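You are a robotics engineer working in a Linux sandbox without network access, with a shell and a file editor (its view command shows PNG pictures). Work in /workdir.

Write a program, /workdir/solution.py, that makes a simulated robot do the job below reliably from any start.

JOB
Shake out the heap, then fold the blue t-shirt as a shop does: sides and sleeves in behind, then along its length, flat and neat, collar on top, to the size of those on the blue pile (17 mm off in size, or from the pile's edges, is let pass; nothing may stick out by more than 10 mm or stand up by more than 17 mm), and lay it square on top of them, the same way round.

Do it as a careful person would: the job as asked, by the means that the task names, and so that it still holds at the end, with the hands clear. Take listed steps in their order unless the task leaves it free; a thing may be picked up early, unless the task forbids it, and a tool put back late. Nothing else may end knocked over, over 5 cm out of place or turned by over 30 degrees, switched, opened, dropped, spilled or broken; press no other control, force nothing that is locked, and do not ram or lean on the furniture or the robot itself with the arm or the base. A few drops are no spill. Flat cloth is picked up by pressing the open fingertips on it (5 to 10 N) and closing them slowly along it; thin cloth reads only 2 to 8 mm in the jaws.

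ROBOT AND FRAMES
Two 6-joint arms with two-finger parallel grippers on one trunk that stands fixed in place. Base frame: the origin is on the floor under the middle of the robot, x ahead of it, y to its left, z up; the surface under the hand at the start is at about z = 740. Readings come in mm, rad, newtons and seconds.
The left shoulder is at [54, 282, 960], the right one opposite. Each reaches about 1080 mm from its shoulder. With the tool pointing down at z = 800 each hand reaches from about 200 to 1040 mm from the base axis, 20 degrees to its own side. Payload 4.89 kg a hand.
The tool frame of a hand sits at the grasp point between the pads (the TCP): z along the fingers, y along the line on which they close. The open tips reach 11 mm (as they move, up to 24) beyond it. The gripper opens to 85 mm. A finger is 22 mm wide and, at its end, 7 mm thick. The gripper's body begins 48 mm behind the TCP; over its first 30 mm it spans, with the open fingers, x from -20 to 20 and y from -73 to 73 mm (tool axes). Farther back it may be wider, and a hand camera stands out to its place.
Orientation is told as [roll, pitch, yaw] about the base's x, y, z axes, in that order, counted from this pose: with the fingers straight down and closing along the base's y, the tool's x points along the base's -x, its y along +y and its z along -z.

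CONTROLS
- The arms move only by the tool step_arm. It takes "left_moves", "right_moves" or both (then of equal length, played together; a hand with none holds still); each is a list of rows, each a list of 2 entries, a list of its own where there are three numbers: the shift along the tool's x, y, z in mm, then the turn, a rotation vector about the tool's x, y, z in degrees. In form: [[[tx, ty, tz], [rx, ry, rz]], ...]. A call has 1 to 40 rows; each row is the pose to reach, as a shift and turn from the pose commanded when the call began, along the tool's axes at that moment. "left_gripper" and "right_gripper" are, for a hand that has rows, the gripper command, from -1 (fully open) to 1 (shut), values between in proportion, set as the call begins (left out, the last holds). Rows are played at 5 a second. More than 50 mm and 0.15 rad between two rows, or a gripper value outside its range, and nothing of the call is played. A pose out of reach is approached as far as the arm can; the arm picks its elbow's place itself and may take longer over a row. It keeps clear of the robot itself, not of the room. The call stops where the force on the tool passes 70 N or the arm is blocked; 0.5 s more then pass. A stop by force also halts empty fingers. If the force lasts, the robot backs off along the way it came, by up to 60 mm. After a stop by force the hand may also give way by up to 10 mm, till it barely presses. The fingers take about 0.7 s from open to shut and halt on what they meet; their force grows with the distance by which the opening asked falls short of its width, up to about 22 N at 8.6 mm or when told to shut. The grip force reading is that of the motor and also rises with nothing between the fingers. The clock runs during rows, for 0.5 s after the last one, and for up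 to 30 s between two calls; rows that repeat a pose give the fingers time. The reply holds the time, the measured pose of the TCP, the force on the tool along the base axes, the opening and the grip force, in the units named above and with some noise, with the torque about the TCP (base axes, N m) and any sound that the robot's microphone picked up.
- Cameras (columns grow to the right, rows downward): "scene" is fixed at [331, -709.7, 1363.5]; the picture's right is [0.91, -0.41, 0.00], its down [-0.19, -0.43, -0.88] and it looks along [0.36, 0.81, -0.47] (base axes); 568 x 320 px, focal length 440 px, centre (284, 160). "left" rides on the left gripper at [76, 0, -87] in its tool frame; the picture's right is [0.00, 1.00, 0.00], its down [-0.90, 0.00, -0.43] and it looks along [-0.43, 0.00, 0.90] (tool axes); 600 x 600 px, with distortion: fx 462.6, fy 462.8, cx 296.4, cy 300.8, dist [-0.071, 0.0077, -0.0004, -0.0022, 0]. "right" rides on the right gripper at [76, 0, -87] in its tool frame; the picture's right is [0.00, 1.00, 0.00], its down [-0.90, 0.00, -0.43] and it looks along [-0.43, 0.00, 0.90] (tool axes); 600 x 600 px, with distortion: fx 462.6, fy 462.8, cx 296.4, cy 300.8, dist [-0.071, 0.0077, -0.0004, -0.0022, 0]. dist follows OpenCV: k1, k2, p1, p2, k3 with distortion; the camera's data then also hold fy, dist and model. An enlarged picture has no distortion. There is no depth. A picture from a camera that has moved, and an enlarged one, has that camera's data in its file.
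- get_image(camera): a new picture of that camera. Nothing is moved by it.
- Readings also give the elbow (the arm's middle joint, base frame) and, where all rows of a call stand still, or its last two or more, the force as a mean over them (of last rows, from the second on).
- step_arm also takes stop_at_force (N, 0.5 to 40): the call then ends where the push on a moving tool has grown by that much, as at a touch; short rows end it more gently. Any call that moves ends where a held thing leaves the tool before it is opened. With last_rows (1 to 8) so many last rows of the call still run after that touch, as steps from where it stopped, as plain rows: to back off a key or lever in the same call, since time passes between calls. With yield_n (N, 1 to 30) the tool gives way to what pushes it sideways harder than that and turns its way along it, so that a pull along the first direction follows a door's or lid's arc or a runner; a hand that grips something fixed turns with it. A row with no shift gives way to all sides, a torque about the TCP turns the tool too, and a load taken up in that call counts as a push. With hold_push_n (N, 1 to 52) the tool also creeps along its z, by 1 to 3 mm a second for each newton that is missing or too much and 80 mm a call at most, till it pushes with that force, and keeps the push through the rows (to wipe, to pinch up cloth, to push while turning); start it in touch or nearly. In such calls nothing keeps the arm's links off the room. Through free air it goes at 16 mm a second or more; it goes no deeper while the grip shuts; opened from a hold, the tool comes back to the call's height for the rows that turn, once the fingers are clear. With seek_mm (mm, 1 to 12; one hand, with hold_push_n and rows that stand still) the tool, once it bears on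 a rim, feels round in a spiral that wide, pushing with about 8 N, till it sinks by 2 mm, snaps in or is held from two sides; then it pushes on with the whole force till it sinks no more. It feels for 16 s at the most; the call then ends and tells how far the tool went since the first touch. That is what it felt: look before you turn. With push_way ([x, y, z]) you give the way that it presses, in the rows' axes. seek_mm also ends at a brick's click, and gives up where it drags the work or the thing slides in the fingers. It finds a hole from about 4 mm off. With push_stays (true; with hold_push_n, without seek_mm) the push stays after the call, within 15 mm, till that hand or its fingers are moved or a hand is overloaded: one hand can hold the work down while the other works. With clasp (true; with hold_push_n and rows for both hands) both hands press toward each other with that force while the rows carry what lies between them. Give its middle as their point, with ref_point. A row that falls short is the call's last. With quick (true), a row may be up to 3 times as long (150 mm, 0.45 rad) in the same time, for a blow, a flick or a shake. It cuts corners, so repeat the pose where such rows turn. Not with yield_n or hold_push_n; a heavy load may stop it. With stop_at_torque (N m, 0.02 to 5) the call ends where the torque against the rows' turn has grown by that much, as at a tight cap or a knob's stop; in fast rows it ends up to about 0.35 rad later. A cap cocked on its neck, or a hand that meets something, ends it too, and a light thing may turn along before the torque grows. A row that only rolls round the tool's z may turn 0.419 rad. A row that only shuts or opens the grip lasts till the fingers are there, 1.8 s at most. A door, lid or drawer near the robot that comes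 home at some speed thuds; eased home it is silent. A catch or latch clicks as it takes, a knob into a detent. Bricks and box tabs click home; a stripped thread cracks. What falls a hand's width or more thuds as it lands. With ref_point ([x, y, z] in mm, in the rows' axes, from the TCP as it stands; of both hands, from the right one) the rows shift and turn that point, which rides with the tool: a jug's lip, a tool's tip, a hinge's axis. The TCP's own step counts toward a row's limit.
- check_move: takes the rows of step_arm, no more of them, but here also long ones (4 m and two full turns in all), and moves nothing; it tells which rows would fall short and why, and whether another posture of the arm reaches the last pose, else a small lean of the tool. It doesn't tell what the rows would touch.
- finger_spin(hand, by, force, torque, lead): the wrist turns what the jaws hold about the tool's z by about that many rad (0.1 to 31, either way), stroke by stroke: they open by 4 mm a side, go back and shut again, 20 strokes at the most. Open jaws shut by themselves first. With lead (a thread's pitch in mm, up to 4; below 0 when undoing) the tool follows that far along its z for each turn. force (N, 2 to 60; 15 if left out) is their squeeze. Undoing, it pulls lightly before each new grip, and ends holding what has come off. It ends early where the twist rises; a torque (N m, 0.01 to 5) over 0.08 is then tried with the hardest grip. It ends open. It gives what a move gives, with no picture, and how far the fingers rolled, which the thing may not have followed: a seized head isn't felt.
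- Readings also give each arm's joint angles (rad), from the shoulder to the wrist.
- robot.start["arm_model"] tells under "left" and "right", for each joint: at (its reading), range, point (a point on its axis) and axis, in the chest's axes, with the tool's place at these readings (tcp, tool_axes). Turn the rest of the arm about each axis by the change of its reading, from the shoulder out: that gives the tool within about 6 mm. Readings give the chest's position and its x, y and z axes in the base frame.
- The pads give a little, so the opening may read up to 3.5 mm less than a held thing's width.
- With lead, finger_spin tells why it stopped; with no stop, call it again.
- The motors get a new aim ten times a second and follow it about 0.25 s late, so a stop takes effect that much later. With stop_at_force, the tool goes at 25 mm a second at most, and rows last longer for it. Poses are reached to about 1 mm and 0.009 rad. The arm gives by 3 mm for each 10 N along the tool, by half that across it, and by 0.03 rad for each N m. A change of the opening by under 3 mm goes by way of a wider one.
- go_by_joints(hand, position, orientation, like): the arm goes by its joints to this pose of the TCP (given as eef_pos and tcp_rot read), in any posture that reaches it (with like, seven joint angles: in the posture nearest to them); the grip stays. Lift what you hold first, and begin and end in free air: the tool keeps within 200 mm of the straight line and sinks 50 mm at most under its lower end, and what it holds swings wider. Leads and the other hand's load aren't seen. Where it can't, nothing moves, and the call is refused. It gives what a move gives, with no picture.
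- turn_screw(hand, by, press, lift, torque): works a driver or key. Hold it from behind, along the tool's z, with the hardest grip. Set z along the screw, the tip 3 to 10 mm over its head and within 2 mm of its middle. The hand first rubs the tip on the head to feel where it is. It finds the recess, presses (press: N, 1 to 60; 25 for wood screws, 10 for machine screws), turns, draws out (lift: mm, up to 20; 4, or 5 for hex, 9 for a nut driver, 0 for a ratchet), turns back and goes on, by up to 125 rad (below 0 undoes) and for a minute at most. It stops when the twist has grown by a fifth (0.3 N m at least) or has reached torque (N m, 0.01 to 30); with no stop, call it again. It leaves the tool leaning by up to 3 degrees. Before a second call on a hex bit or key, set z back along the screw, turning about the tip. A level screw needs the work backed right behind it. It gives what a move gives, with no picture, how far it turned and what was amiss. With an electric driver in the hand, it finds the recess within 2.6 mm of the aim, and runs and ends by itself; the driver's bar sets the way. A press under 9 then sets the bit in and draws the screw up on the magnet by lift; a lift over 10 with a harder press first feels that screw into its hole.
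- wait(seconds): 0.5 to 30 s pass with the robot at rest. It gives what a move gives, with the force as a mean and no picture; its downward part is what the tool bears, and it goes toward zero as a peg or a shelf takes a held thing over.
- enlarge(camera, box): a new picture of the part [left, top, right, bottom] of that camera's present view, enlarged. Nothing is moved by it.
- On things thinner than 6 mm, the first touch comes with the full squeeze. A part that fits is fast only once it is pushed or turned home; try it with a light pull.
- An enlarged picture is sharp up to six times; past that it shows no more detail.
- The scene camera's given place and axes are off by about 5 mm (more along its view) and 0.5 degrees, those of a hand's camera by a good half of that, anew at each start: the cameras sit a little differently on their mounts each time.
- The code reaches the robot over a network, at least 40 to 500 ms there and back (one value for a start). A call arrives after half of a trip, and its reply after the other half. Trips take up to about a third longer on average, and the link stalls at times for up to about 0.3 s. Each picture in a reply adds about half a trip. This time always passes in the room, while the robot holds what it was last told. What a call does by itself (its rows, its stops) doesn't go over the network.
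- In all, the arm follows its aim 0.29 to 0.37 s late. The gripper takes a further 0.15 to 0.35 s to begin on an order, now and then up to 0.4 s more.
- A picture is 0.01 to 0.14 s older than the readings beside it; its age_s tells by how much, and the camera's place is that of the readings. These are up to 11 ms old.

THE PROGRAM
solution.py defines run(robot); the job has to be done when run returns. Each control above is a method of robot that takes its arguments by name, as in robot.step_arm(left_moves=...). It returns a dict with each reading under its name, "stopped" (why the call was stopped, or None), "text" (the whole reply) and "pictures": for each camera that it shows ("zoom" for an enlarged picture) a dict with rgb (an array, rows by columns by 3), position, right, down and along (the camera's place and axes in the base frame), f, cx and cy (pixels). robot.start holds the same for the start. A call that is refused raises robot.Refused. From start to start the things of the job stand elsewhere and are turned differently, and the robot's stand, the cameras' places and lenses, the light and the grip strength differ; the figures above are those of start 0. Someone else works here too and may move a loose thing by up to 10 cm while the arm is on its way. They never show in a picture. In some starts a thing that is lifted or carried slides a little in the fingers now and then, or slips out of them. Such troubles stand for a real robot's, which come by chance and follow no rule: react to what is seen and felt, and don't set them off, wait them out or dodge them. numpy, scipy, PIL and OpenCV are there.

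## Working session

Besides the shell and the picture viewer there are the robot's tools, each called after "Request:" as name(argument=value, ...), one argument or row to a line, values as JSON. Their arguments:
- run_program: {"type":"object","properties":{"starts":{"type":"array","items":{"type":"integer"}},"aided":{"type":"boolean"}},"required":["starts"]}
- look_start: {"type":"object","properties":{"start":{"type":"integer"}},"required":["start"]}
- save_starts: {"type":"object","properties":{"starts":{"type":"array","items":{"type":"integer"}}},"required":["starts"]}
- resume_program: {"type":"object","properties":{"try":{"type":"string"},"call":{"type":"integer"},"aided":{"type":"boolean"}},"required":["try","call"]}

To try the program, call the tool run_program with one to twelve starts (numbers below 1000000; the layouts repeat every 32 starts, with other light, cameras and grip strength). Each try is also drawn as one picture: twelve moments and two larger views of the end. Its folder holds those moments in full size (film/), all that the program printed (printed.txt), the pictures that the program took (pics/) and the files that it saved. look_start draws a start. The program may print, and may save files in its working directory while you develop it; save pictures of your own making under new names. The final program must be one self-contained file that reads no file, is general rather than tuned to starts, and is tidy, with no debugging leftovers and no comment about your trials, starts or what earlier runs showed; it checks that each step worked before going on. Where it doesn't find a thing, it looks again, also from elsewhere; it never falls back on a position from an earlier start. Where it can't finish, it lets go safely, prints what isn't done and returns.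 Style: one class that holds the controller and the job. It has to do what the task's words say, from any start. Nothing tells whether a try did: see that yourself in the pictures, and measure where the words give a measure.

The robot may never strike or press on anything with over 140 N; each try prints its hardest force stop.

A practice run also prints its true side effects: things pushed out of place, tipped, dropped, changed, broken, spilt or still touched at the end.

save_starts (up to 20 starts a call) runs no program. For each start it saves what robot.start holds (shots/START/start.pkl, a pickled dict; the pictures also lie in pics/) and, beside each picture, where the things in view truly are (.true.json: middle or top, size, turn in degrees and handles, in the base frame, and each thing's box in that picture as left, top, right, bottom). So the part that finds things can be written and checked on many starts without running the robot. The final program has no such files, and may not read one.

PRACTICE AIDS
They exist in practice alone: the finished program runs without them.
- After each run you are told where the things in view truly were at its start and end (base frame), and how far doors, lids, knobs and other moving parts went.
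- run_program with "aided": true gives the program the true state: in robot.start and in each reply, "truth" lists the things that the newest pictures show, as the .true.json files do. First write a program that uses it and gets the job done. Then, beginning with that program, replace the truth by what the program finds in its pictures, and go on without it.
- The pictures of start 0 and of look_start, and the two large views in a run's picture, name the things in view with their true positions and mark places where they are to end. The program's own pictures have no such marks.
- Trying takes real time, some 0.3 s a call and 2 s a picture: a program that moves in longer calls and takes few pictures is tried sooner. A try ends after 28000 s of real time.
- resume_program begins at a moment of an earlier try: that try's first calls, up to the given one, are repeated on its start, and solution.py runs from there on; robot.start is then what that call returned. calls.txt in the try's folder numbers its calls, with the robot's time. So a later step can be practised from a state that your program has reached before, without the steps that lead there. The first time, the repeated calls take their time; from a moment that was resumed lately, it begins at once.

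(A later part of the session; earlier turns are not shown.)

```bash
cd /workdir; cat dev/debug.py dev/m1.py dev/strip.py dev/mont.py dev/off.py; ls runs/018_start5 runs/017_start0; cat runs/018_start32/log.txt | head -120
```

```text
import sys, time, traceback
sys.stdout = open("log.txt", "w", buffering=1)


class Tap:
    """Passes calls on and keeps the newest truth."""
    def __init__(self, robot):
        self._r = robot; self.start = robot.start; self.Refused = robot.Refused; self.truth = {}; self.calls = 0
        self.keep(robot.start)
    def keep(self, reply):
        for t in reply.get("truth", []) or []:
            self.truth[t["name"] + (str(round(t["centre"][2] / 21)) if t["name"].startswith("folded") else "")] = t
        return reply
    def __getattr__(self, name):
        def call(**k):
            self.calls += 1
            return self.keep(getattr(self._r, name)(**k))
        return call


class Debug(ShirtFolder):
    shoulder_v = 145; gather = 30; seam_u = 70; cuff_u = 305
    def __init__(self, robot):
        self.t0 = time.time(); self.shots = 0
        super().__init__(Tap(robot))
    def note(self, *a):
        print("   ", *[np.round(x, 2) if isinstance(x, (float, np.floating, np.ndarray, list)) else x for x in a])
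    def log(self, tag):
        s = self.state
        print(f"[{s['time_s']:.0f}s r{time.time() - self.t0:.0f} c{self.robot.calls}] {tag}",
              *[f"{h[0]}:{np.round(self.measured(h)[:3] - [0, 0, TABLE]).astype(int).tolist()} L{np.linalg.norm(self.aim[h][4:]):.2f} F{s[h + '_ft_force']} w{s[h + '_grip_width']} g{s[h + '_finger_force']}" for h in HANDS])
    def heard(self, short):
        if short:
            extra = [l for l in self.state["text"].split("\n") if not l.startswith(("left_", "right_", "chest", "time", "left j", "right j", "stops so"))]
            print("    SHORT c", self.robot.calls, self.state["stopped"], str(extra)[:300] if not self.state["stopped"] else "")
    def shirt(self):
        t = self.robot.truth.get("blue t-shirt")
        if t:
            print("    truth top", t["top_z"] - TABLE, "open", t["lies_open"], "c", t["centre"], "own", np.array(t["own_corners"]).astype(int).tolist(), "neck", t["neck"])
    def show_view(self, view, outline):
        self.shots += 1
        c = cells((outline.min(0) + outline.max(0)) / 2)
        im = cv2.copyMakeBorder(view[..., ::-1], 300, 300, 300, 300, 0)[c[0]:c[0] + 600, c[1]:c[1] + 600].copy()
        if len(outline) < 200:
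            for p in cells(outline) - c + 300: im[p[0], p[1]] = (0, 255, 255)
        cv2.imwrite(f"top{self.shots:02d}.png", im)
        print("    view", self.shots, "c", self.robot.calls, "origin", (c - 300 + MAP_ORIGIN).tolist())
        self.shirt()
    def show_survey(self, views, free):
        im = np.where(views[1] > 0, views[1], views[0])[..., ::-1].copy()
        im[free == 0] //= 2
        shirt = mirrored(BODY + SLEEVE + YOKE)
        self.spots = {"collar near": self.folding_spot(), "collar far": self.passing_spot(), "open": self.open_spot()}
        for k, col in (("collar near", (0, 255, 255)), ("collar far", (0, 255, 0))):
            cv2.polylines(im, [cells(to_table(self.spots[k], shirt))[:, ::-1].copy()], 1, col, 2)
        cv2.polylines(im, [cells(to_table(self.spots["open"], mirrored([(0, 190), (260, 245), (385, 245)])))[:, ::-1].copy()], 1, (255, 0, 255), 2)
        cv2.polylines(im, [cells(to_table(self.pile, mirrored([(-114, 94), (114, 94), (130, 0)])))[:, ::-1].copy()], 1, (0, 0, 255), 2)
        cv2.imwrite(f"survey{self.shots:02d}.png", im[50:850:2, 200:1800:2])
        self.note("survey pile", self.pile[0], np.degrees(bearing(self.pile[1])), "shirt", self.seen_at, {k: (v[0].tolist(), round(np.degrees(bearing(v[1])))) for k, v in self.spots.items()})
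        for k, t in self.robot.truth.items():
            if k.startswith("folded"): self.note("   true", t["centre"], t["yaw"] + 90)
    def show_result(self, pic):
        view = self.top_view(pic, PILE_HEIGHT + 14)
        self.show_view(view, to_table(self.pile, dotted(mirrored([(-114, 0), (-114, 94), (114, 94), (114, 0)]))))
        o = min(outlines(self.is_blue(view), 20000), key=lambda o: np.linalg.norm(o.mean(0) - self.pile[0]))
        u, v = to_frame(self.pile, o).T
        f = lambda a: np.round(a).astype(int).tolist()
        print("    RESULT left", f([v[np.abs(u - a) < 12].max() for a in range(-96, 97, 32)]), "right", f([v[np.abs(u - a) < 12].min() for a in range(-96, 97, 32)]),
              "near", f([u[np.abs(v - a) < 15].min() for a in range(-70, 71, 35)]), "far", f([u[np.abs(v - a) < 15].max() for a in range(-70, 71, 35)]))
        for fr in self.pile_in(self.top_view(pic, PILE_HEIGHT + 22)):
            self.note("RESULT print", to_frame(self.pile, fr[0]), np.degrees(wrap(bearing(fr[1]) - bearing(self.pile[1]))))
        t, p = self.robot.truth.get("blue t-shirt"), self.robot.truth.get("folded blue t-shirt37")
        if t and p:
            fr = (vec(*p["centre"][:2]), heading(np.radians(p["yaw"] + 90)))
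            print("    RESULT true top", t["top_z"] - 781, "corners", f(to_frame(fr, np.array(t["corners"])[:, :2])), "own", f(to_frame(fr, np.array(t["own_corners"])[:, :2])),
                  "neck", f(to_frame(fr, vec(*t["neck"][:2]))), "pile est", f(to_frame(fr, self.pile[0])), round(np.degrees(wrap(bearing(self.pile[1]) - bearing(fr[1]))), 1))
    def finale(self):
        hand = self.nearest_hand(self.pile[0])
        print("    finale from c", self.robot.calls)
        for dy in (-45, 45):
            q = self.view_pose(hand, self.pile[0], 400)
            self.move([{hand: shifted(q, (0, dy))}], grip=85, rest=2); self.picture(hand)
        self.move([{hand: pose(to_table(self.pile, (210, 0)), 130, 0, (-0.8, 0))}], grip=85, rest=2); self.picture(hand)
        self.move([{h: self.parked(h) for h in HANDS}], grip=85)
        self.robot.get_image(camera="scene")
        self.shirt()
        for k, t in self.robot.truth.items():
            if "blue" in k: print("   ", k, t["centre"], t.get("size"), t.get("yaw"))


def run(robot):
    job = Debug(robot)
    try:
        main(job)
    except Exception:
        traceback.print_exc(file=sys.stdout)
    job.log("end")
def main(job):
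    log = job.log
    t0 = job.state["time_s"]
    def limited(tag):
        log(tag)
        if tag.startswith("step") and job.state["time_s"] > t0 + 260: raise RuntimeError("time")
    job.log = limited
    k = int(abs(job.state["left_eef_pos"][0]) * 10 + abs(job.state["right_eef_pos"][1]) * 10)
    job.seam_u = (50, 95)[k % 2]
    print("VARIANT seam_u", job.seam_u)
    job.run()
    job.finale()
import sys,cv2,glob,numpy as np
# strip.py out size first last run starts...   (rows of top views, cropped; negative = from the end)
out,size,a,b,run=sys.argv[1],int(sys.argv[2]),int(sys.argv[3]),int(sys.argv[4]),sys.argv[5]
rows=[]
for s in sys.argv[6:]:
    fs=sorted(glob.glob(f'runs/{run}_start{s}/top*.png'))[a:b or None]; row=[]
    for f in fs:
        im=cv2.imread(f); g=im.astype(int); m=np.uint8((g[...,0]>1.15*g[...,2]+3))
        n,l,st,_=cv2.connectedComponentsWithStats(m); k=1+st[1:,4].argmax()
        h=int(min(300,max(150,max(st[k,2:4])/2+22)))
        im=cv2.resize(im[300-h:300+h,300-h:300+h],(size,size),interpolation=cv2.INTER_AREA if 2*h>size else cv2.INTER_CUBIC)
        im=np.uint8(np.clip(im*(150/max(60,np.median(g[...,0][l==k]))),0,255))
        cv2.putText(im,f'{s}:{f[-6:-4]}',(3,14),0,0.5,(0,255,255),1); row.append(im)
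    rows.append(row)
if max(map(len,rows))==1: rows=[[r[0] for r in rows[i:i+4]] for i in range(0,len(rows),4)]
n=max(map(len,rows))
cv2.imwrite(out,np.vstack([np.hstack(r+[np.zeros((size,size,3),'u1')]*(n-len(r))) for r in rows]))
import sys,cv2,numpy as np,glob,os
# mont.py out cols size files...
out,cols,size=sys.argv[1],int(sys.argv[2]),int(sys.argv[3])
ims=[]
for f in sys.argv[4:]:
    im=cv2.imread(f); s=size/max(im.shape[:2]); im=cv2.resize(im,None,fx=s,fy=s,interpolation=cv2.INTER_AREA)
    cv2.putText(im,os.path.basename(f)[:-4],(4,16),0,0.55,(0,255,255),1); ims.append(im)
rows=[]
for i in range(0,len(ims),cols):
    r=ims[i:i+cols]; h=max(x.shape[0] for x in r); row=np.zeros((h,size*cols,3),np.uint8)
    for j,x in enumerate(r): row[:x.shape[0],j*size:j*size+x.shape[1]]=x[:,:size]
    rows.append(row)
cv2.imwrite(out,np.vstack(rows))
import json,cv2,numpy as np,glob,sys,os
def load(f):
    p={k:(np.array(v) if isinstance(v,list) else v) for k,v in json.load(open(f[:-4]+'.json')).items()}
    p['rgb']=cv2.imread(f)[...,::-1].copy(); return p
runs/017_start0:
calls.txt
film.png
log.txt
printed.txt
solution.py
survey00.png
top01.png
top02.png
top03.png
top04.png
top05.png
top06.png
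top07.png
top08.png
top09.png
top10.png
top11.png

runs/018_start5:
calls.txt
film.png
log.txt
printed.txt
solution.py
survey00.png
top01.png
top02.png
top03.png
top04.png
top05.png
top06.png
top07.png
top08.png
top09.png
top10.png
top11.png
top12.png
VARIANT seam_u 95
    survey pile [408.33 -79.8 ] 8.1 shirt [716.88  -9.5 ] {'collar near': ([708.0, -396.0], -168), 'collar far': ([724.0, -412.0], 180), 'open': ([284.0, -412.0], 0)}
       true [406. -86. 771.] 7.0
       true [418. -76. 750.] 5.0
    view 1 c 5 origin [434.0, -326.0]
    truth top 73.0 open 0.2 c [725.0, -27.0, 768.0] own [[663, -6, 742], [687, -95, 742], [716, -124, 741], [686, 57, 741]] neck [824.0, -53.0, 742.0]
    fit 0 0
    changed left 0.07 0.0
    changed right 0.05 0.01
[26s r163 c12] pinched l:[652, 56, 2] L0.01 F[-0.3, 1.6, 6.6] w3.8 g13.6 r:[718, -126, 2] L0.00 F[0.6, -0.7, 5.8] w3.6 g13.9
    SHORT c 14 stopped in row 4 (right hand): the force on the tool changed by as much as was asked; the commanded pose now lies on the row's line, as far along as the tool got 
[39s r301 c14] taut 474 l:[386, -175, 519] L0.44 F[0.3, -2.1, -1.1] w3.0 g12.3 r:[386, -648, 518] L0.00 F[-1.3, 2.0, 0.3] w3.6 g13.3
    SHORT c 17 stopped in row 1 (right hand): the force on the tool changed by as much as was asked; the commanded pose now lies on the row's line, as far along as the tool got 
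[43s r338 c17] taut 480 l:[385, -172, 520] L0.44 F[0.1, -1.7, -0.4] w3.0 g12.4 r:[387, -652, 518] L0.00 F[-0.8, 3.0, -1.0] w3.6 g12.7
[51s r410 c20] laid l:[640, -182, 10] L0.00 F[0.6, -0.7, 0.2] w3.0 g12.0 r:[636, -640, 10] L0.00 F[-0.4, 0.1, -0.4] w3.6 g13.1
[54s r431 c22] step tips l:[641, -181, 111] L0.00 F[0.3, 0.1, 0.7] w36.6 g0.0 r:[637, -641, 109] L0.00 F[0.0, 0.4, -1.0] w36.5 g0.1
    view 2 c 24 origin [218.0, -700.0]
    truth top 23.0 open 0.66 c [557.0, -389.0, 746.0] own [[381, -223, 745], [370, -533, 750], [648, -623, 755], [602, -171, 745]] neck [537.0, -417.0, 741.0]
    fit 0.44 1.0
    changed left 0.06 0.02
    changed right 0.0 0.01
[72s r477 c31] pinched l:[388, -226, 2] L0.00 F[0.6, -0.7, 6.9] w2.3 g39.0 r:[371, -515, 2] L0.01 F[1.9, -0.9, 5.8] w1.6 g38.8
[77s r513 c33] taut 320 l:[354, -254, 484] L0.18 F[0.5, -1.9, -0.6] w2.3 g39.1 r:[358, -574, 486] L0.00 F[-0.8, 1.5, -0.2] w1.6 g38.7
[85s r568 c36] laid l:[717, -256, 7] L0.20 F[-0.6, -0.5, 0.8] w2.3 g39.4 r:[718, -566, 6] L0.00 F[0.7, 1.3, 0.7] w1.6 g38.8
[88s r597 c38] step hem l:[717, -255, 105] L0.20 F[0.4, -0.3, -0.3] w36.0 g0.1 r:[718, -568, 105] L0.00 F[-0.4, 0.2, -0.2] w35.5 g0.0
    view 3 c 40 origin [228.0, -704.0]
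    truth top 34.0 open 0.9 c [514.0, -423.0, 745.0] own [[746, -294, 762], [714, -606, 754], [434, -604, 752], [452, -205, 741]] neck [311.0, -411.0, 742.0]
    fit 0.85 1.0
    sleeves [1845 3474] [209.98 218.39] hem [ 0.  0. -0. -1. -1. -2. -1. -0.  1.  1.  2.] sides -5.78 1.88 yoke [390. 407. 424. 434. 440. 420. 391.]
    shoulders [ 365.01  145.    376.7  -145.  ]
    changed left 0.08 0.0
    changed right 0.0 0.03
[110s r707 c46] pinched l:[388, -254, 2] L0.00 F[1.1, 0.5, 6.7] w2.6 g38.9 r:[361, -543, 2] L0.00 F[0.1, -1.5, 5.2] w4.2 g5.1
[113s r736 c48] pinched anew l:[388, -254, 2] L0.00 F[1.1, -0.9, 5.9] w2.6 g39.3 r:[361, -543, 2] L0.01 F[1.1, -1.1, 5.7] w2.9 g34.7
[120s r789 c50] taut 321 l:[604, -243, 437] L0.42 F[0.7, -0.2, -1.1] w2.6 g38.3 r:[690, -551, 438] L0.00 F[0.6, 0.3, -0.1] w2.9 g35.2
[128s r849 c53] laid l:[299, -331, 9] L0.36 F[0.7, 0.5, -0.5] w2.6 g39.0 r:[386, -633, 7] L0.00 F[0.2, 1.1, -0.6] w2.9 g34.9
[131s r869 c55] step shoulders l:[300, -331, 109] L0.63 F[-0.6, -0.5, -0.4] w36.4 g0.0 r:[386, -633, 107] L0.00 F[0.0, -0.2, 0.2] w35.6 g0.0
    view 4 c 57 origin [212.0, -748.0]
    truth top 25.0 open 0.93 c [482.0, -446.0, 744.0] own [[648, -223, 742], [741, -533, 748], [477, -658, 758], [312, -256, 741]] neck [308.0, -514.0, 742.0]
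    fit 1.0 1.0
    sleeves [3481 6707] [223.09 244.79] hem [ 1. -0.  0.  0.  0.  1.  1.  2.  2.  3.  1.] sides 0.05 5.01 yoke [389. 401. 415. 414. 422. 407. 390.]
    shoulders [ 381.79  145.    378.89 -145.  ]
    changed left 0.01 0.0
    changed right 0.0 0.04
[156s r954 c63] pinched l:[295, -350, 7] L0.57 F[-1.2, -1.5, 7.6] w2.4 g8.8 r:[378, -627, 2] L0.00 F[-0.1, -0.2, 6.6] w3.0 g38.5
[159s r985 c65] pinched anew l:[295, -350, 7] L0.56 F[-0.4, 0.6, 6.9] w1.9 g38.3 r:[378, -627, 2] L0.00 F[0.8, 0.7, 6.5] w3.0 g38.9
    SHORT c 67 stopped in row 1 (left hand): the force on the tool changed by as much as was asked; the commanded pose now lies on the row's line, as far along as the tool got 
[166s r1035 c67] taut 317 l:[622, -253, 445] L0.49 F[0.3, -2.4, 0.1] w1.9 g38.8 r:[686, -564, 446] L0.01 F[-1.0, 2.7, -0.4] w3.0 g38.6
[174s r1092 c70] laid l:[303, -324, 11] L0.36 F[0.7, -1.9, 0.1] w1.9 g38.6 r:[369, -628, 10] L0.00 F[0.0, 1.7, -0.8] w3.0 g38.4
[177s r1111 c72] step shoulders l:[303, -325, 111] L0.62 F[-0.2, -0.6, -0.6] w36.0 g0.0 r:[368, -627, 109] L0.00 F[-0.7, -0.6, -0.2] w36.1 g0.1
    view 5 c 74 origin [206.0, -762.0]
    truth top 27.0 open 0.9 c [476.0, -458.0, 745.0] own [[660, -255, 742], [725, -556, 745], [452, -679, 748], [335, -250, 742]] neck [306.0, -509.0, 742.0]
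    fit 1.0 1.0
    sleeves [4129 5418] [226.12 237.89] hem [3. 3. 2. 1. 1. 2. 2. 2. 3. 2. 2.] sides -5.23 -0.34 yoke [387. 397. 405. 403. 411. 402. 385.]
    changed right 0.0 0.0
[191s r1145 c79] pinched l:[429, 500, 399] L0.00 F[0.5, -1.1, -0.7] w30.1 g0.0 r:[637, -577, 2] L0.00 F[1.5, 1.5, 4.9] w2.4 g38.6
    view 6 c 84 origin [200.0, -744.0]
    truth top 32.0 open 0.77 c [480.0, -447.0, 746.0] own [[672, -268, 742], [661, -461, 760], [484, -641, 749], [334, -251, 742]] neck [306.0, -509.0, 742.0]
    seam 152.89 cuff 251.48 182.08
    changed right 0.0 0.01
[209s r1228 c89] pinched l:[429, 500, 399] L0.00 F[0.9, 0.5, -0.3] w30.1 g0.0 r:[489, -637, 2] L0.00 F[1.2, 1.2, 6.4] w2.1 g38.8
    view 7 c 94 origin [198.0, -708.0]
    truth top 33.0 open 0.68 c [471.0, -428.0, 746.0] own [[672, -268, 742], [660, -461, 762], [368, -411, 752], [334, -251, 742]] neck [303.0, -507.0, 742.0]
    first side [72.44 91.8 ]
    profile [69. 74. 78. 82. 85. 86. 87. 87. 86. 88.] [-144. -146. -148. -149. -149. -149. -193. -228. -222. -167.]
    changed right 0.01 0.0
[227s r1334 c99] pinched l:[429, 500, 399] L0.00 F[0.0, 0.4, -0.2] w30.0 g0.1 r:[575, -288, 2] L0.00 F[0.4, -1.2, 5.8] w2.2 g38.9
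    view 8 c 104 origin [198.0, -712.0]
    truth top 32.0 open 0.57 c [477.0, -430.0, 747.0] own [[685, -367, 767], [663, -451, 761], [370, -409, 751], [373, -257, 743]] neck [305.0, -505.0, 742.0]
    seam 141.04 cuff 274.13 208.33
    changed right 0.02 0.0
[245s r1417 c109] pinched l:[429, 500, 400] L0.00 F[-0.7, 0.4, -0.2] w30.0 g0.1 r:[385, -260, 2] L0.00 F[0.0, -2.5, 6.8] w1.9 g39.1
    view 9 c 114 origin [200.0, -746.0]
    truth top 34.0 open 0.48 c [478.0, -446.0, 749.0] own [[683, -371, 770], [663, -451, 761], [372, -413, 748], [395, -502, 760]] neck [305.0, -506.0, 742.0]
    sides [62.24 92.76] [-96.2  -98.34] widths [158.44 191.1 ]
    profile [59. 65. 70. 76. 81. 82. 85. 85. 84. 87.] [-94. -96. -97. -99. -99. -98. -99. -98. -98. -95.]
    changed left 0.07 0.0
    changed right 0.02 0.0
[267s r1549 c121] pinched l:[680, -327, 3] L0.30 F[-1.7, 0.5, 5.9] w2.0 g38.9 r:[703, -457, 4] L0.15 F[-0.4, -1.2, 6.2] w3.1 g38.4
    hem fold [ 0.34 -8.78] 422.12 383.47
    pile [406.56 -81.01] 8.07
    view 10 c 128 origin [99.0, -765.0]
    truth top 48.0 open 0.25 c [399.0, -465.0, 755.0] own [[302, -471, 757], [350, -532, 750], [371, -413, 747], [392, -501, 755]] neck [302.0, -506.0, 742.0]
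    packet 215.92 189.94
    profile [87. 91. 91. 87. 94. 78.] [-93. -90. -91. -90. -86.  62.]
    changed left 0.07 0.0
    changed right 0.03 0.01
[299s r1742 c135] pinched l:[470, -381, 9] L0.15 F[-2.0, 1.1, 7.8] w4.7 g38.8 r:[502, -507, 8] L0.15 F[0.4, -0.2, 5.4] w6.0 g39.0
[310s r1882 c137] on pile l:[303, -26, 58] L0.15 F[1.1, -2.2, 1.4] w4.7 g38.6 r:[321, -161, 58] L0.15 F[1.0, 1.2, 0.5] w5.5 g38.8
    view 11 c 141 origin [107.0, -381.0]
    truth top 77.0 open 0.29 c [391.0, -84.0, 796.0] own [[447, -7, 789], [460, -115, 796], [435, -29, 806], [436, -97, 796]] neck [515.0, -90.0, 783.0]
    RESULT left [94, 94, 95, 97, 100, 97, 90] right [-88, -90, -93, -95, -101, -103, -102] near [-118, -121, -121, -119, -115] far [119, 109, 109, 117, 101]
    RESULT print [ 15.29 -23.04] -3.79
    RESULT true top 36.0 corners [[-110, 86], [-105, -81], [106, -97], [96, 89]] own [[50, 73], [50, -35], [36, 53], [28, -15]] neck [108, -17] pile est [1, 5] 1.1
    finale from c 142
    truth top 77.0 open 0.29 c [391.0, -84.0, 796.0] own [[447, -7, 789], [460, -115, 796], [435, -29, 806], [436, -97, 796]] neck [515.0, -90.0, 783.0]
    blue t-shirt [391.0, -84.0, 796.0] None None
    folded blue t-shirt37 [406.0, -86.0, 771.0] [189.0, 229.0, 21.0] -83.0
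    folded blue t-shirt36 [418.0, -76.0, 750.0] [189.0, 229.0, 21.0] -85.0
[331s r1944 c150] end l:[433, 500, 400] L0.00 F[0.7, 0.2, -0.1] w85.2 g0.0 r:[430, -500, 397] L0.00 F[0.0, -0.2, 0.1] w85.4 g0.1
```

```bash
cd /workdir; python3 dev/strip.py view/m.png 270 -7 0 018 32 34 42 47 46; python3 dev/strip.py view/m2.png 390 -1 0 018 32 34 3 5 7 8 9 42 45 46 47 38; grep -h VARIANT runs/018_start{32,34,42,47,46}/log.txt
```

```text
VARIANT seam_u 95
VARIANT seam_u 95
VARIANT seam_u 95
VARIANT seam_u 50
VARIANT seam_u 50
```

View /workdir/view/m.png

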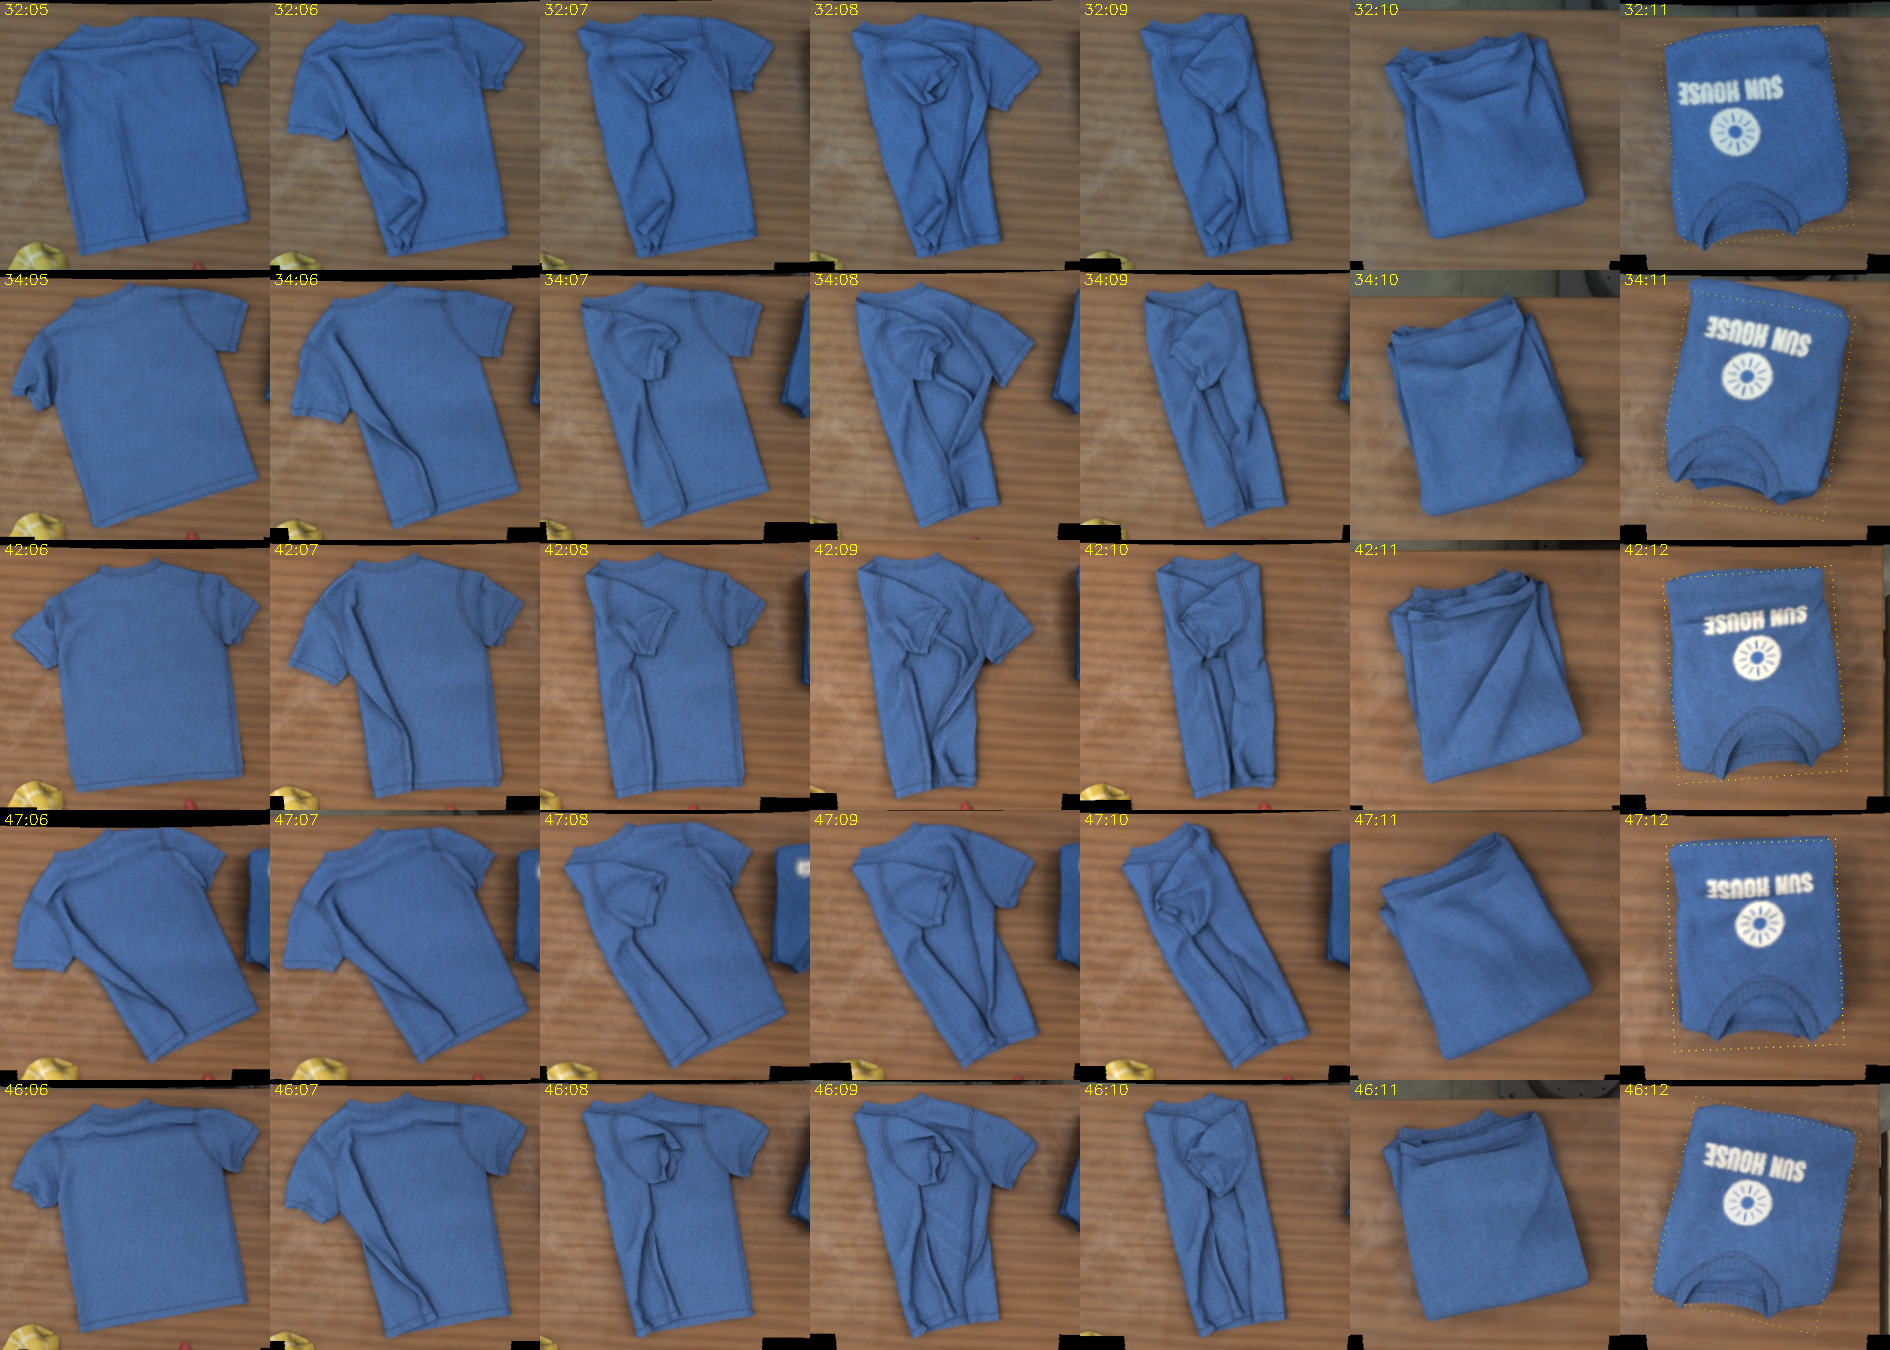

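View /workdir/view/m2.png

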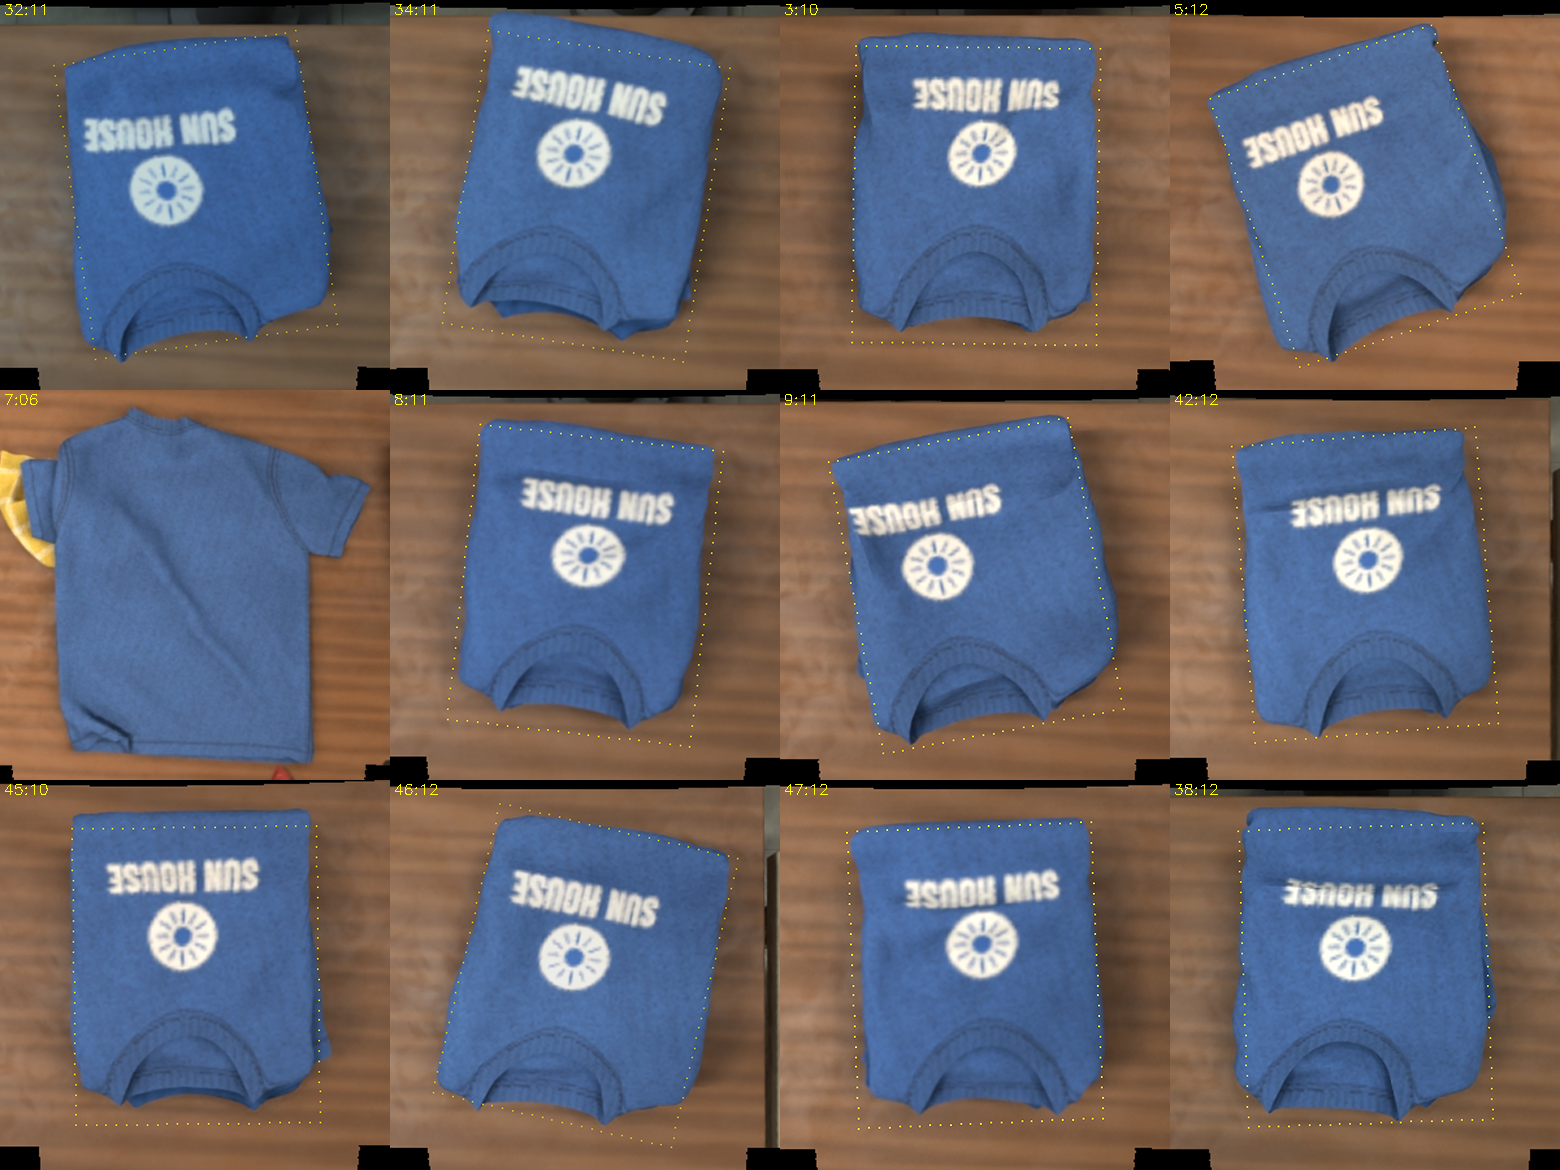

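```bash
cd /workdir; for r in 014_start0 015_start0 016_start0 017_start0; do echo == $r; awk '/def turn_over/,/def profile/' runs/$r/solution.py | grep -v '^$' | head -50; done; python3 dev/strip.py view/m.png 270 -7 0 016 0 10 14 2 35; ls runs/008_start9 runs/009_start9
```

```text
== 014_start0
== 015_start0
== 016_start0
== 017_start0
    def turn_over(self, view, frame, place, line, landing):
        """Carries that place of an edge to its mirror image beyond the fold line at v = line."""
        u, v = place
        start, end = to_table(frame, [(u, v), (u, 2 * line - v + np.sign(v) * self.short)])
        hand = self.nearest_hand(start, end)
        target = self.grasp_pose(hand, start, end - start, 0.0, slack=0.9)
        if target is None or not self.pinch({hand: target}, view, self.gather):
            return False
        rise = 0.35 * np.linalg.norm(end - start)
        arc = [{hand: self.reachable(hand, pose(start + (end - start) * share, rise * up + low, target[3]))}
               for share, up, low in ((0.12, 0.5, 2), (0.4, 1, 4), (0.6, 1, 6), (0.85, 0.45, landing), (1, 0, landing))]
        done = self.carry(arc, step=30, rest=1)
        self.release([hand], 18, 26 * unit(end - start))
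        return done
    def fold_side(self, view, outline, frame, side, line):
        """Folds that side in along v = line: first the corner of the hem, then the sleeve."""
        local = to_frame(frame, outline) * (1, side)
        corner = (self.edge(outline, frame, side * 140, False) + 14, side * (local[(local[:, 0] > 15) & (local[:, 0] < 50), 1].max() - 7))
        if not self.turn_over(view, frame, corner, line, 14):
            return False
        view, outline = self.find_shirt(600, 6)
        local = to_frame(frame, outline) * (1, side)
        local = local[(local[:, 0] > 255) & (local[:, 0] < 365)]
        u, v = local[local[:, 1].argmax()] + (-6, -12)
        self.note("corner", corner, "cuff", u, v)  #DBG
        return self.turn_over(view, frame, (u, side * v), line, 16 if side > 0 else 22)
    def profile(self, outline, frame, last=400):  #DBG
runs/008_start9:
calls.txt
film.png
log.txt
printed.txt
solution.py
top01_sleeve.png
top02_hem.png
top03_two.png

runs/009_start9:
calls.txt
film.png
log.txt
printed.txt
solution.py
top01_flat.png
top02_near.png
```

View /workdir/view/m.png

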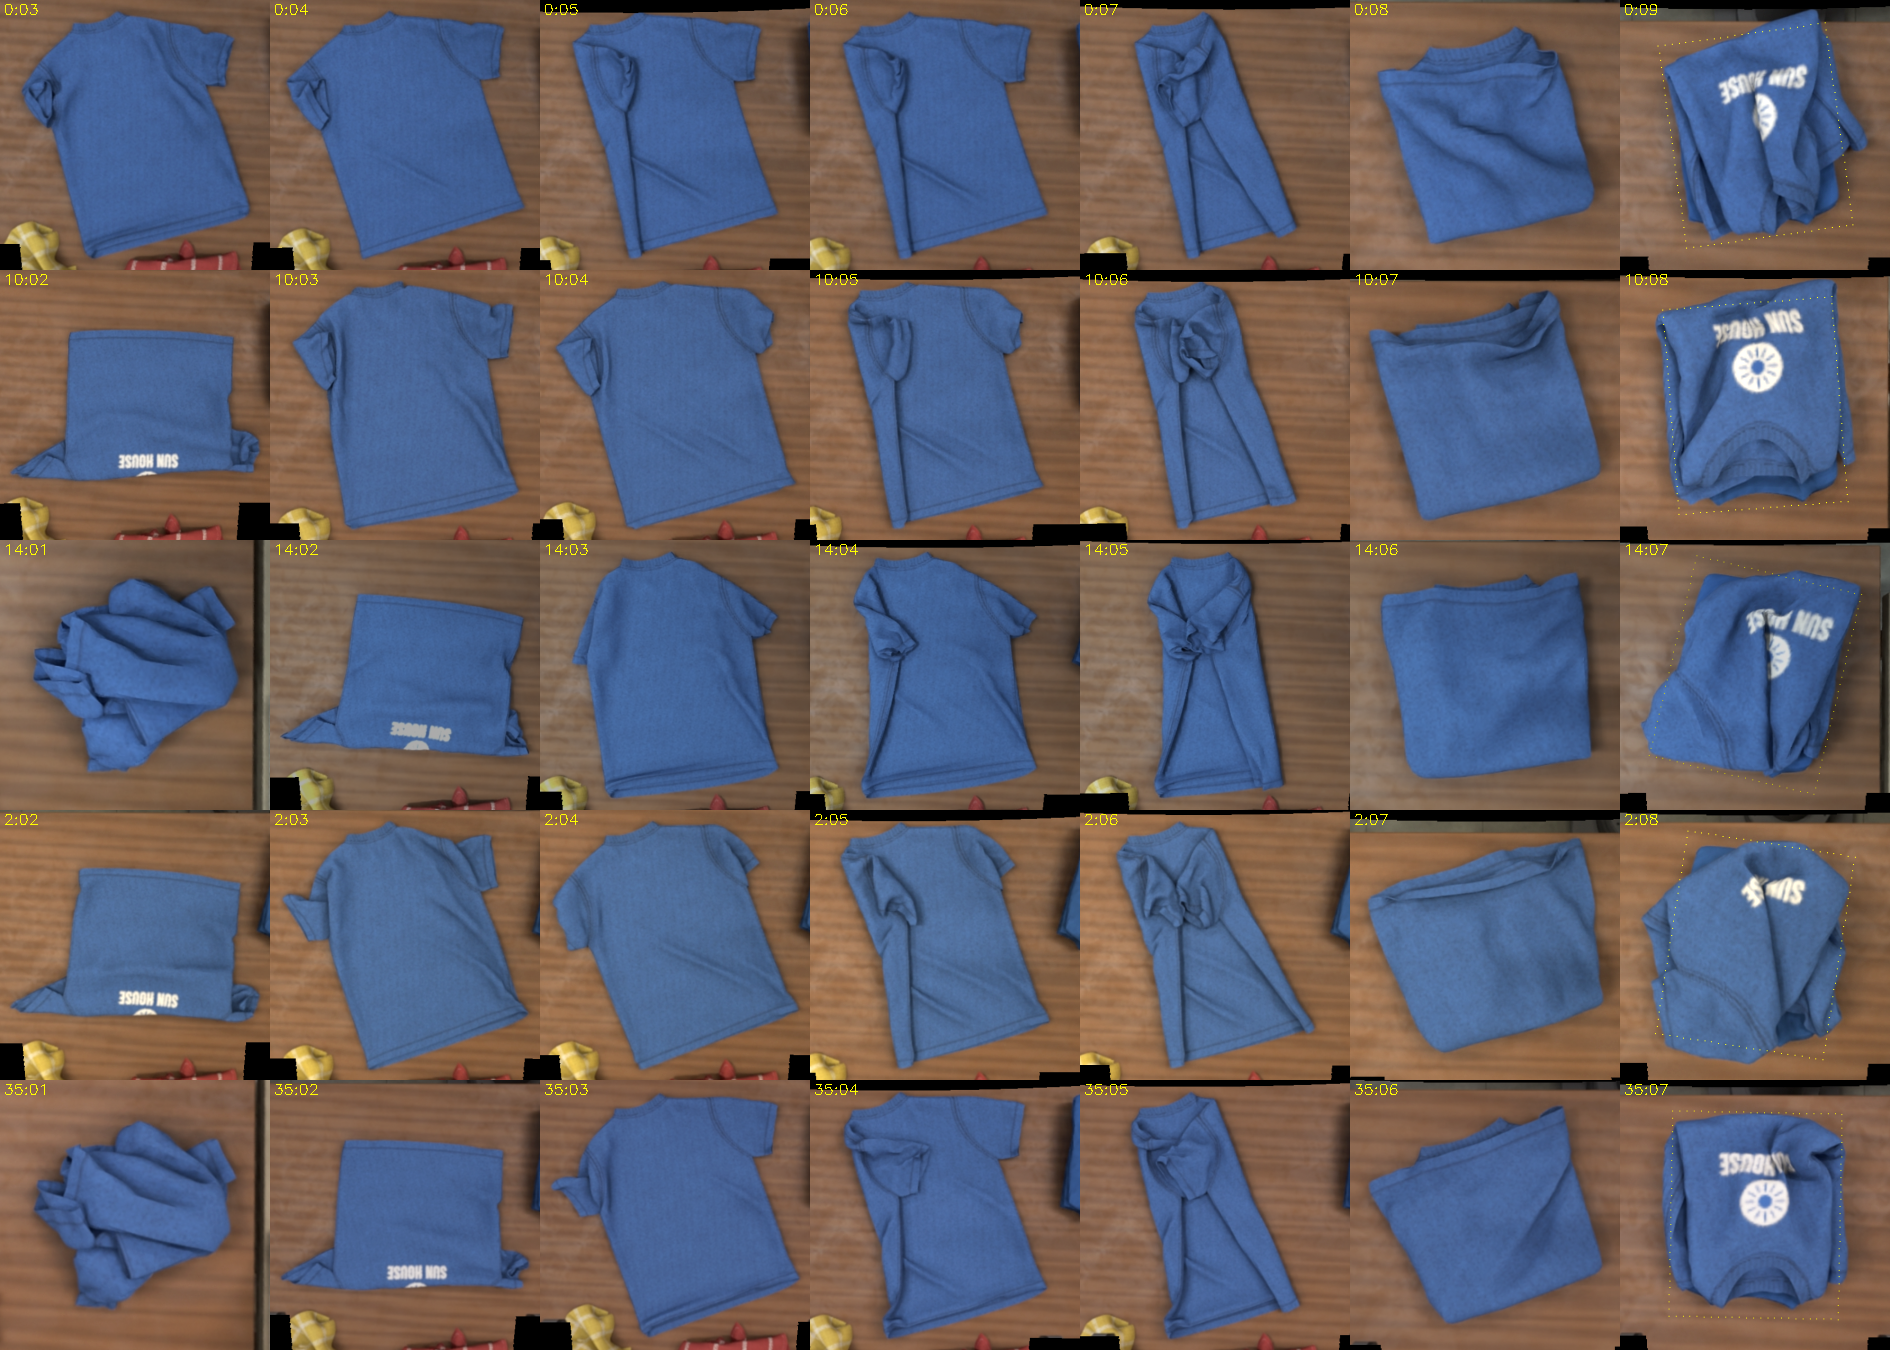

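```bash
cd /workdir; python3 dev/mont.py view/m.png 4 470 runs/008_start9/top0*.png runs/017_start0/top0{4,5,6,7,8,9}.png runs/017_start0/top1{0,1}.png; tail -30 runs/008_start9/solution.py; grep -E "view|profile|sides|corner|RESULT" runs/017_start0/log.txt | tail -30
```

```text
        return point + inset * inward, inward
UP=vec(0,0,1,0,0,0)
class Ex(Core):
    def fold(self,moves,opening=36,end=12,apex=0.7,force=6,heights=None):
        """moves: hand->(from,to,prefer)"""
        T={h:self.grasp_pose(h,a,b-a,pr,(heights or {}).get(h,0)) for h,(a,b,pr) in moves.items()}
        self.pinch(T,opening=opening,force=force)
        W={}
        for h,(a,b,pr) in moves.items():
            d=np.linalg.norm(b-a)/2
            W[h]=[self.reachable(h,pose(a+(b-a)*t,z*d*apex+e*end,T[h][3])) for t,z,e in((0.12,0.5,0.2),(0.4,1,0.3),(0.6,1,0.5),(0.88,0.45,1),(1,0,1))]
        self.move(W,step=30,grip={h:0 for h in W},rest=1); self.log('over')
        self.hold(W,1,grip=30)
        self.move({h:[self.aim[h]+vec(*unit(b-a)*15,5,0,0,0),self.aim[h]+vec(*unit(b-a)*20,90,0,0,0)] for h,(a,b,pr) in moves.items()})
class Exp(Ex):
    def run(self):
        self.c=vec(500,-50)
        self.lpark=pose((430,500),400)
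        self.fold({'right':(vec(400,155),vec(408,-118),0)})
        self.look('right',self.c,tag='sleeve',other=self.lpark)
        k=vec(*self.truth['blue t-shirt']['own_corners'][0][:2])
        self.fold({'right':(k+vec(-12,-3),vec(702,-50),0)})
        self.look('right',self.c,tag='hem',other=self.lpark)
        self.move({'right':[pose((650,-300),300)]})
        self.fold({'left':(vec(415,-258),vec(410,-38),0),'right':(vec(698,-208),vec(700,-60),np.pi-0.5)},end=16)
        self.move({'left':[self.lpark],'right':[pose((650,-200),300)]})
        self.look('right',self.c,tag='two',other=self.lpark)
        self.log('end')
def run(robot):
    Exp(robot).run()
    view 1 c 5 origin [264.0, -747.0]
    view 2 c 7 origin [262.0, -747.0]
    view 3 c 9 origin [245.0, -748.0]
    view 4 c 11 origin [242.0, -748.0]
    sleeves [1977 3503] [193.15 217.66] hem [-0. -1. -1. -1. -0. -1. -0. -0.  0.  1.  1.] sides -12.14 1.51 yoke [382. 398. 417. 429. 434. 412. 394.]
    view 5 c 27 origin [212.0, -768.0]
    sleeves [4254 5984] [219.77 241.63] hem [-2. -2. -2. -1. -1. -1. -1. -1. -1. -1. -1.] sides -0.5 1.79 yoke [379. 395. 411. 417. 428. 410. 394.]
    view 6 c 37 origin [208.0, -764.0]
    corner (np.float64(13.13874366683613), np.float64(155.76832570266387)) cuff 264.36 200.27
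    view 7 c 47 origin [209.0, -726.0]
    profile [102. 107. 112. 116. 116. 115. 112. 109. 106. 101.] [-156. -155. -156. -156. -157. -157. -204. -229. -226. -150.]
    view 8 c 57 origin [213.0, -728.0]
    corner (np.float64(5.649536748361289), np.float64(-149.0838198987957)) cuff 258.97 209.41
    view 9 c 67 origin [213.0, -760.0]
    sides [107.11 109.61] [-88.17 -79.59] widths [195.29 189.21]
    profile [ 97. 103. 109. 113. 114. 113. 110. 107. 103.  96.] [-80. -84. -86. -90. -89. -88. -84. -79. -75. -72.]
    view 10 c 80 origin [110.0, -782.0]
    profile [110. 102.  99.  94.  87.  56.] [-105. -103.  -99.  -93.  -89.   41.]
    view 11 c 93 origin [110.0, -383.0]
```

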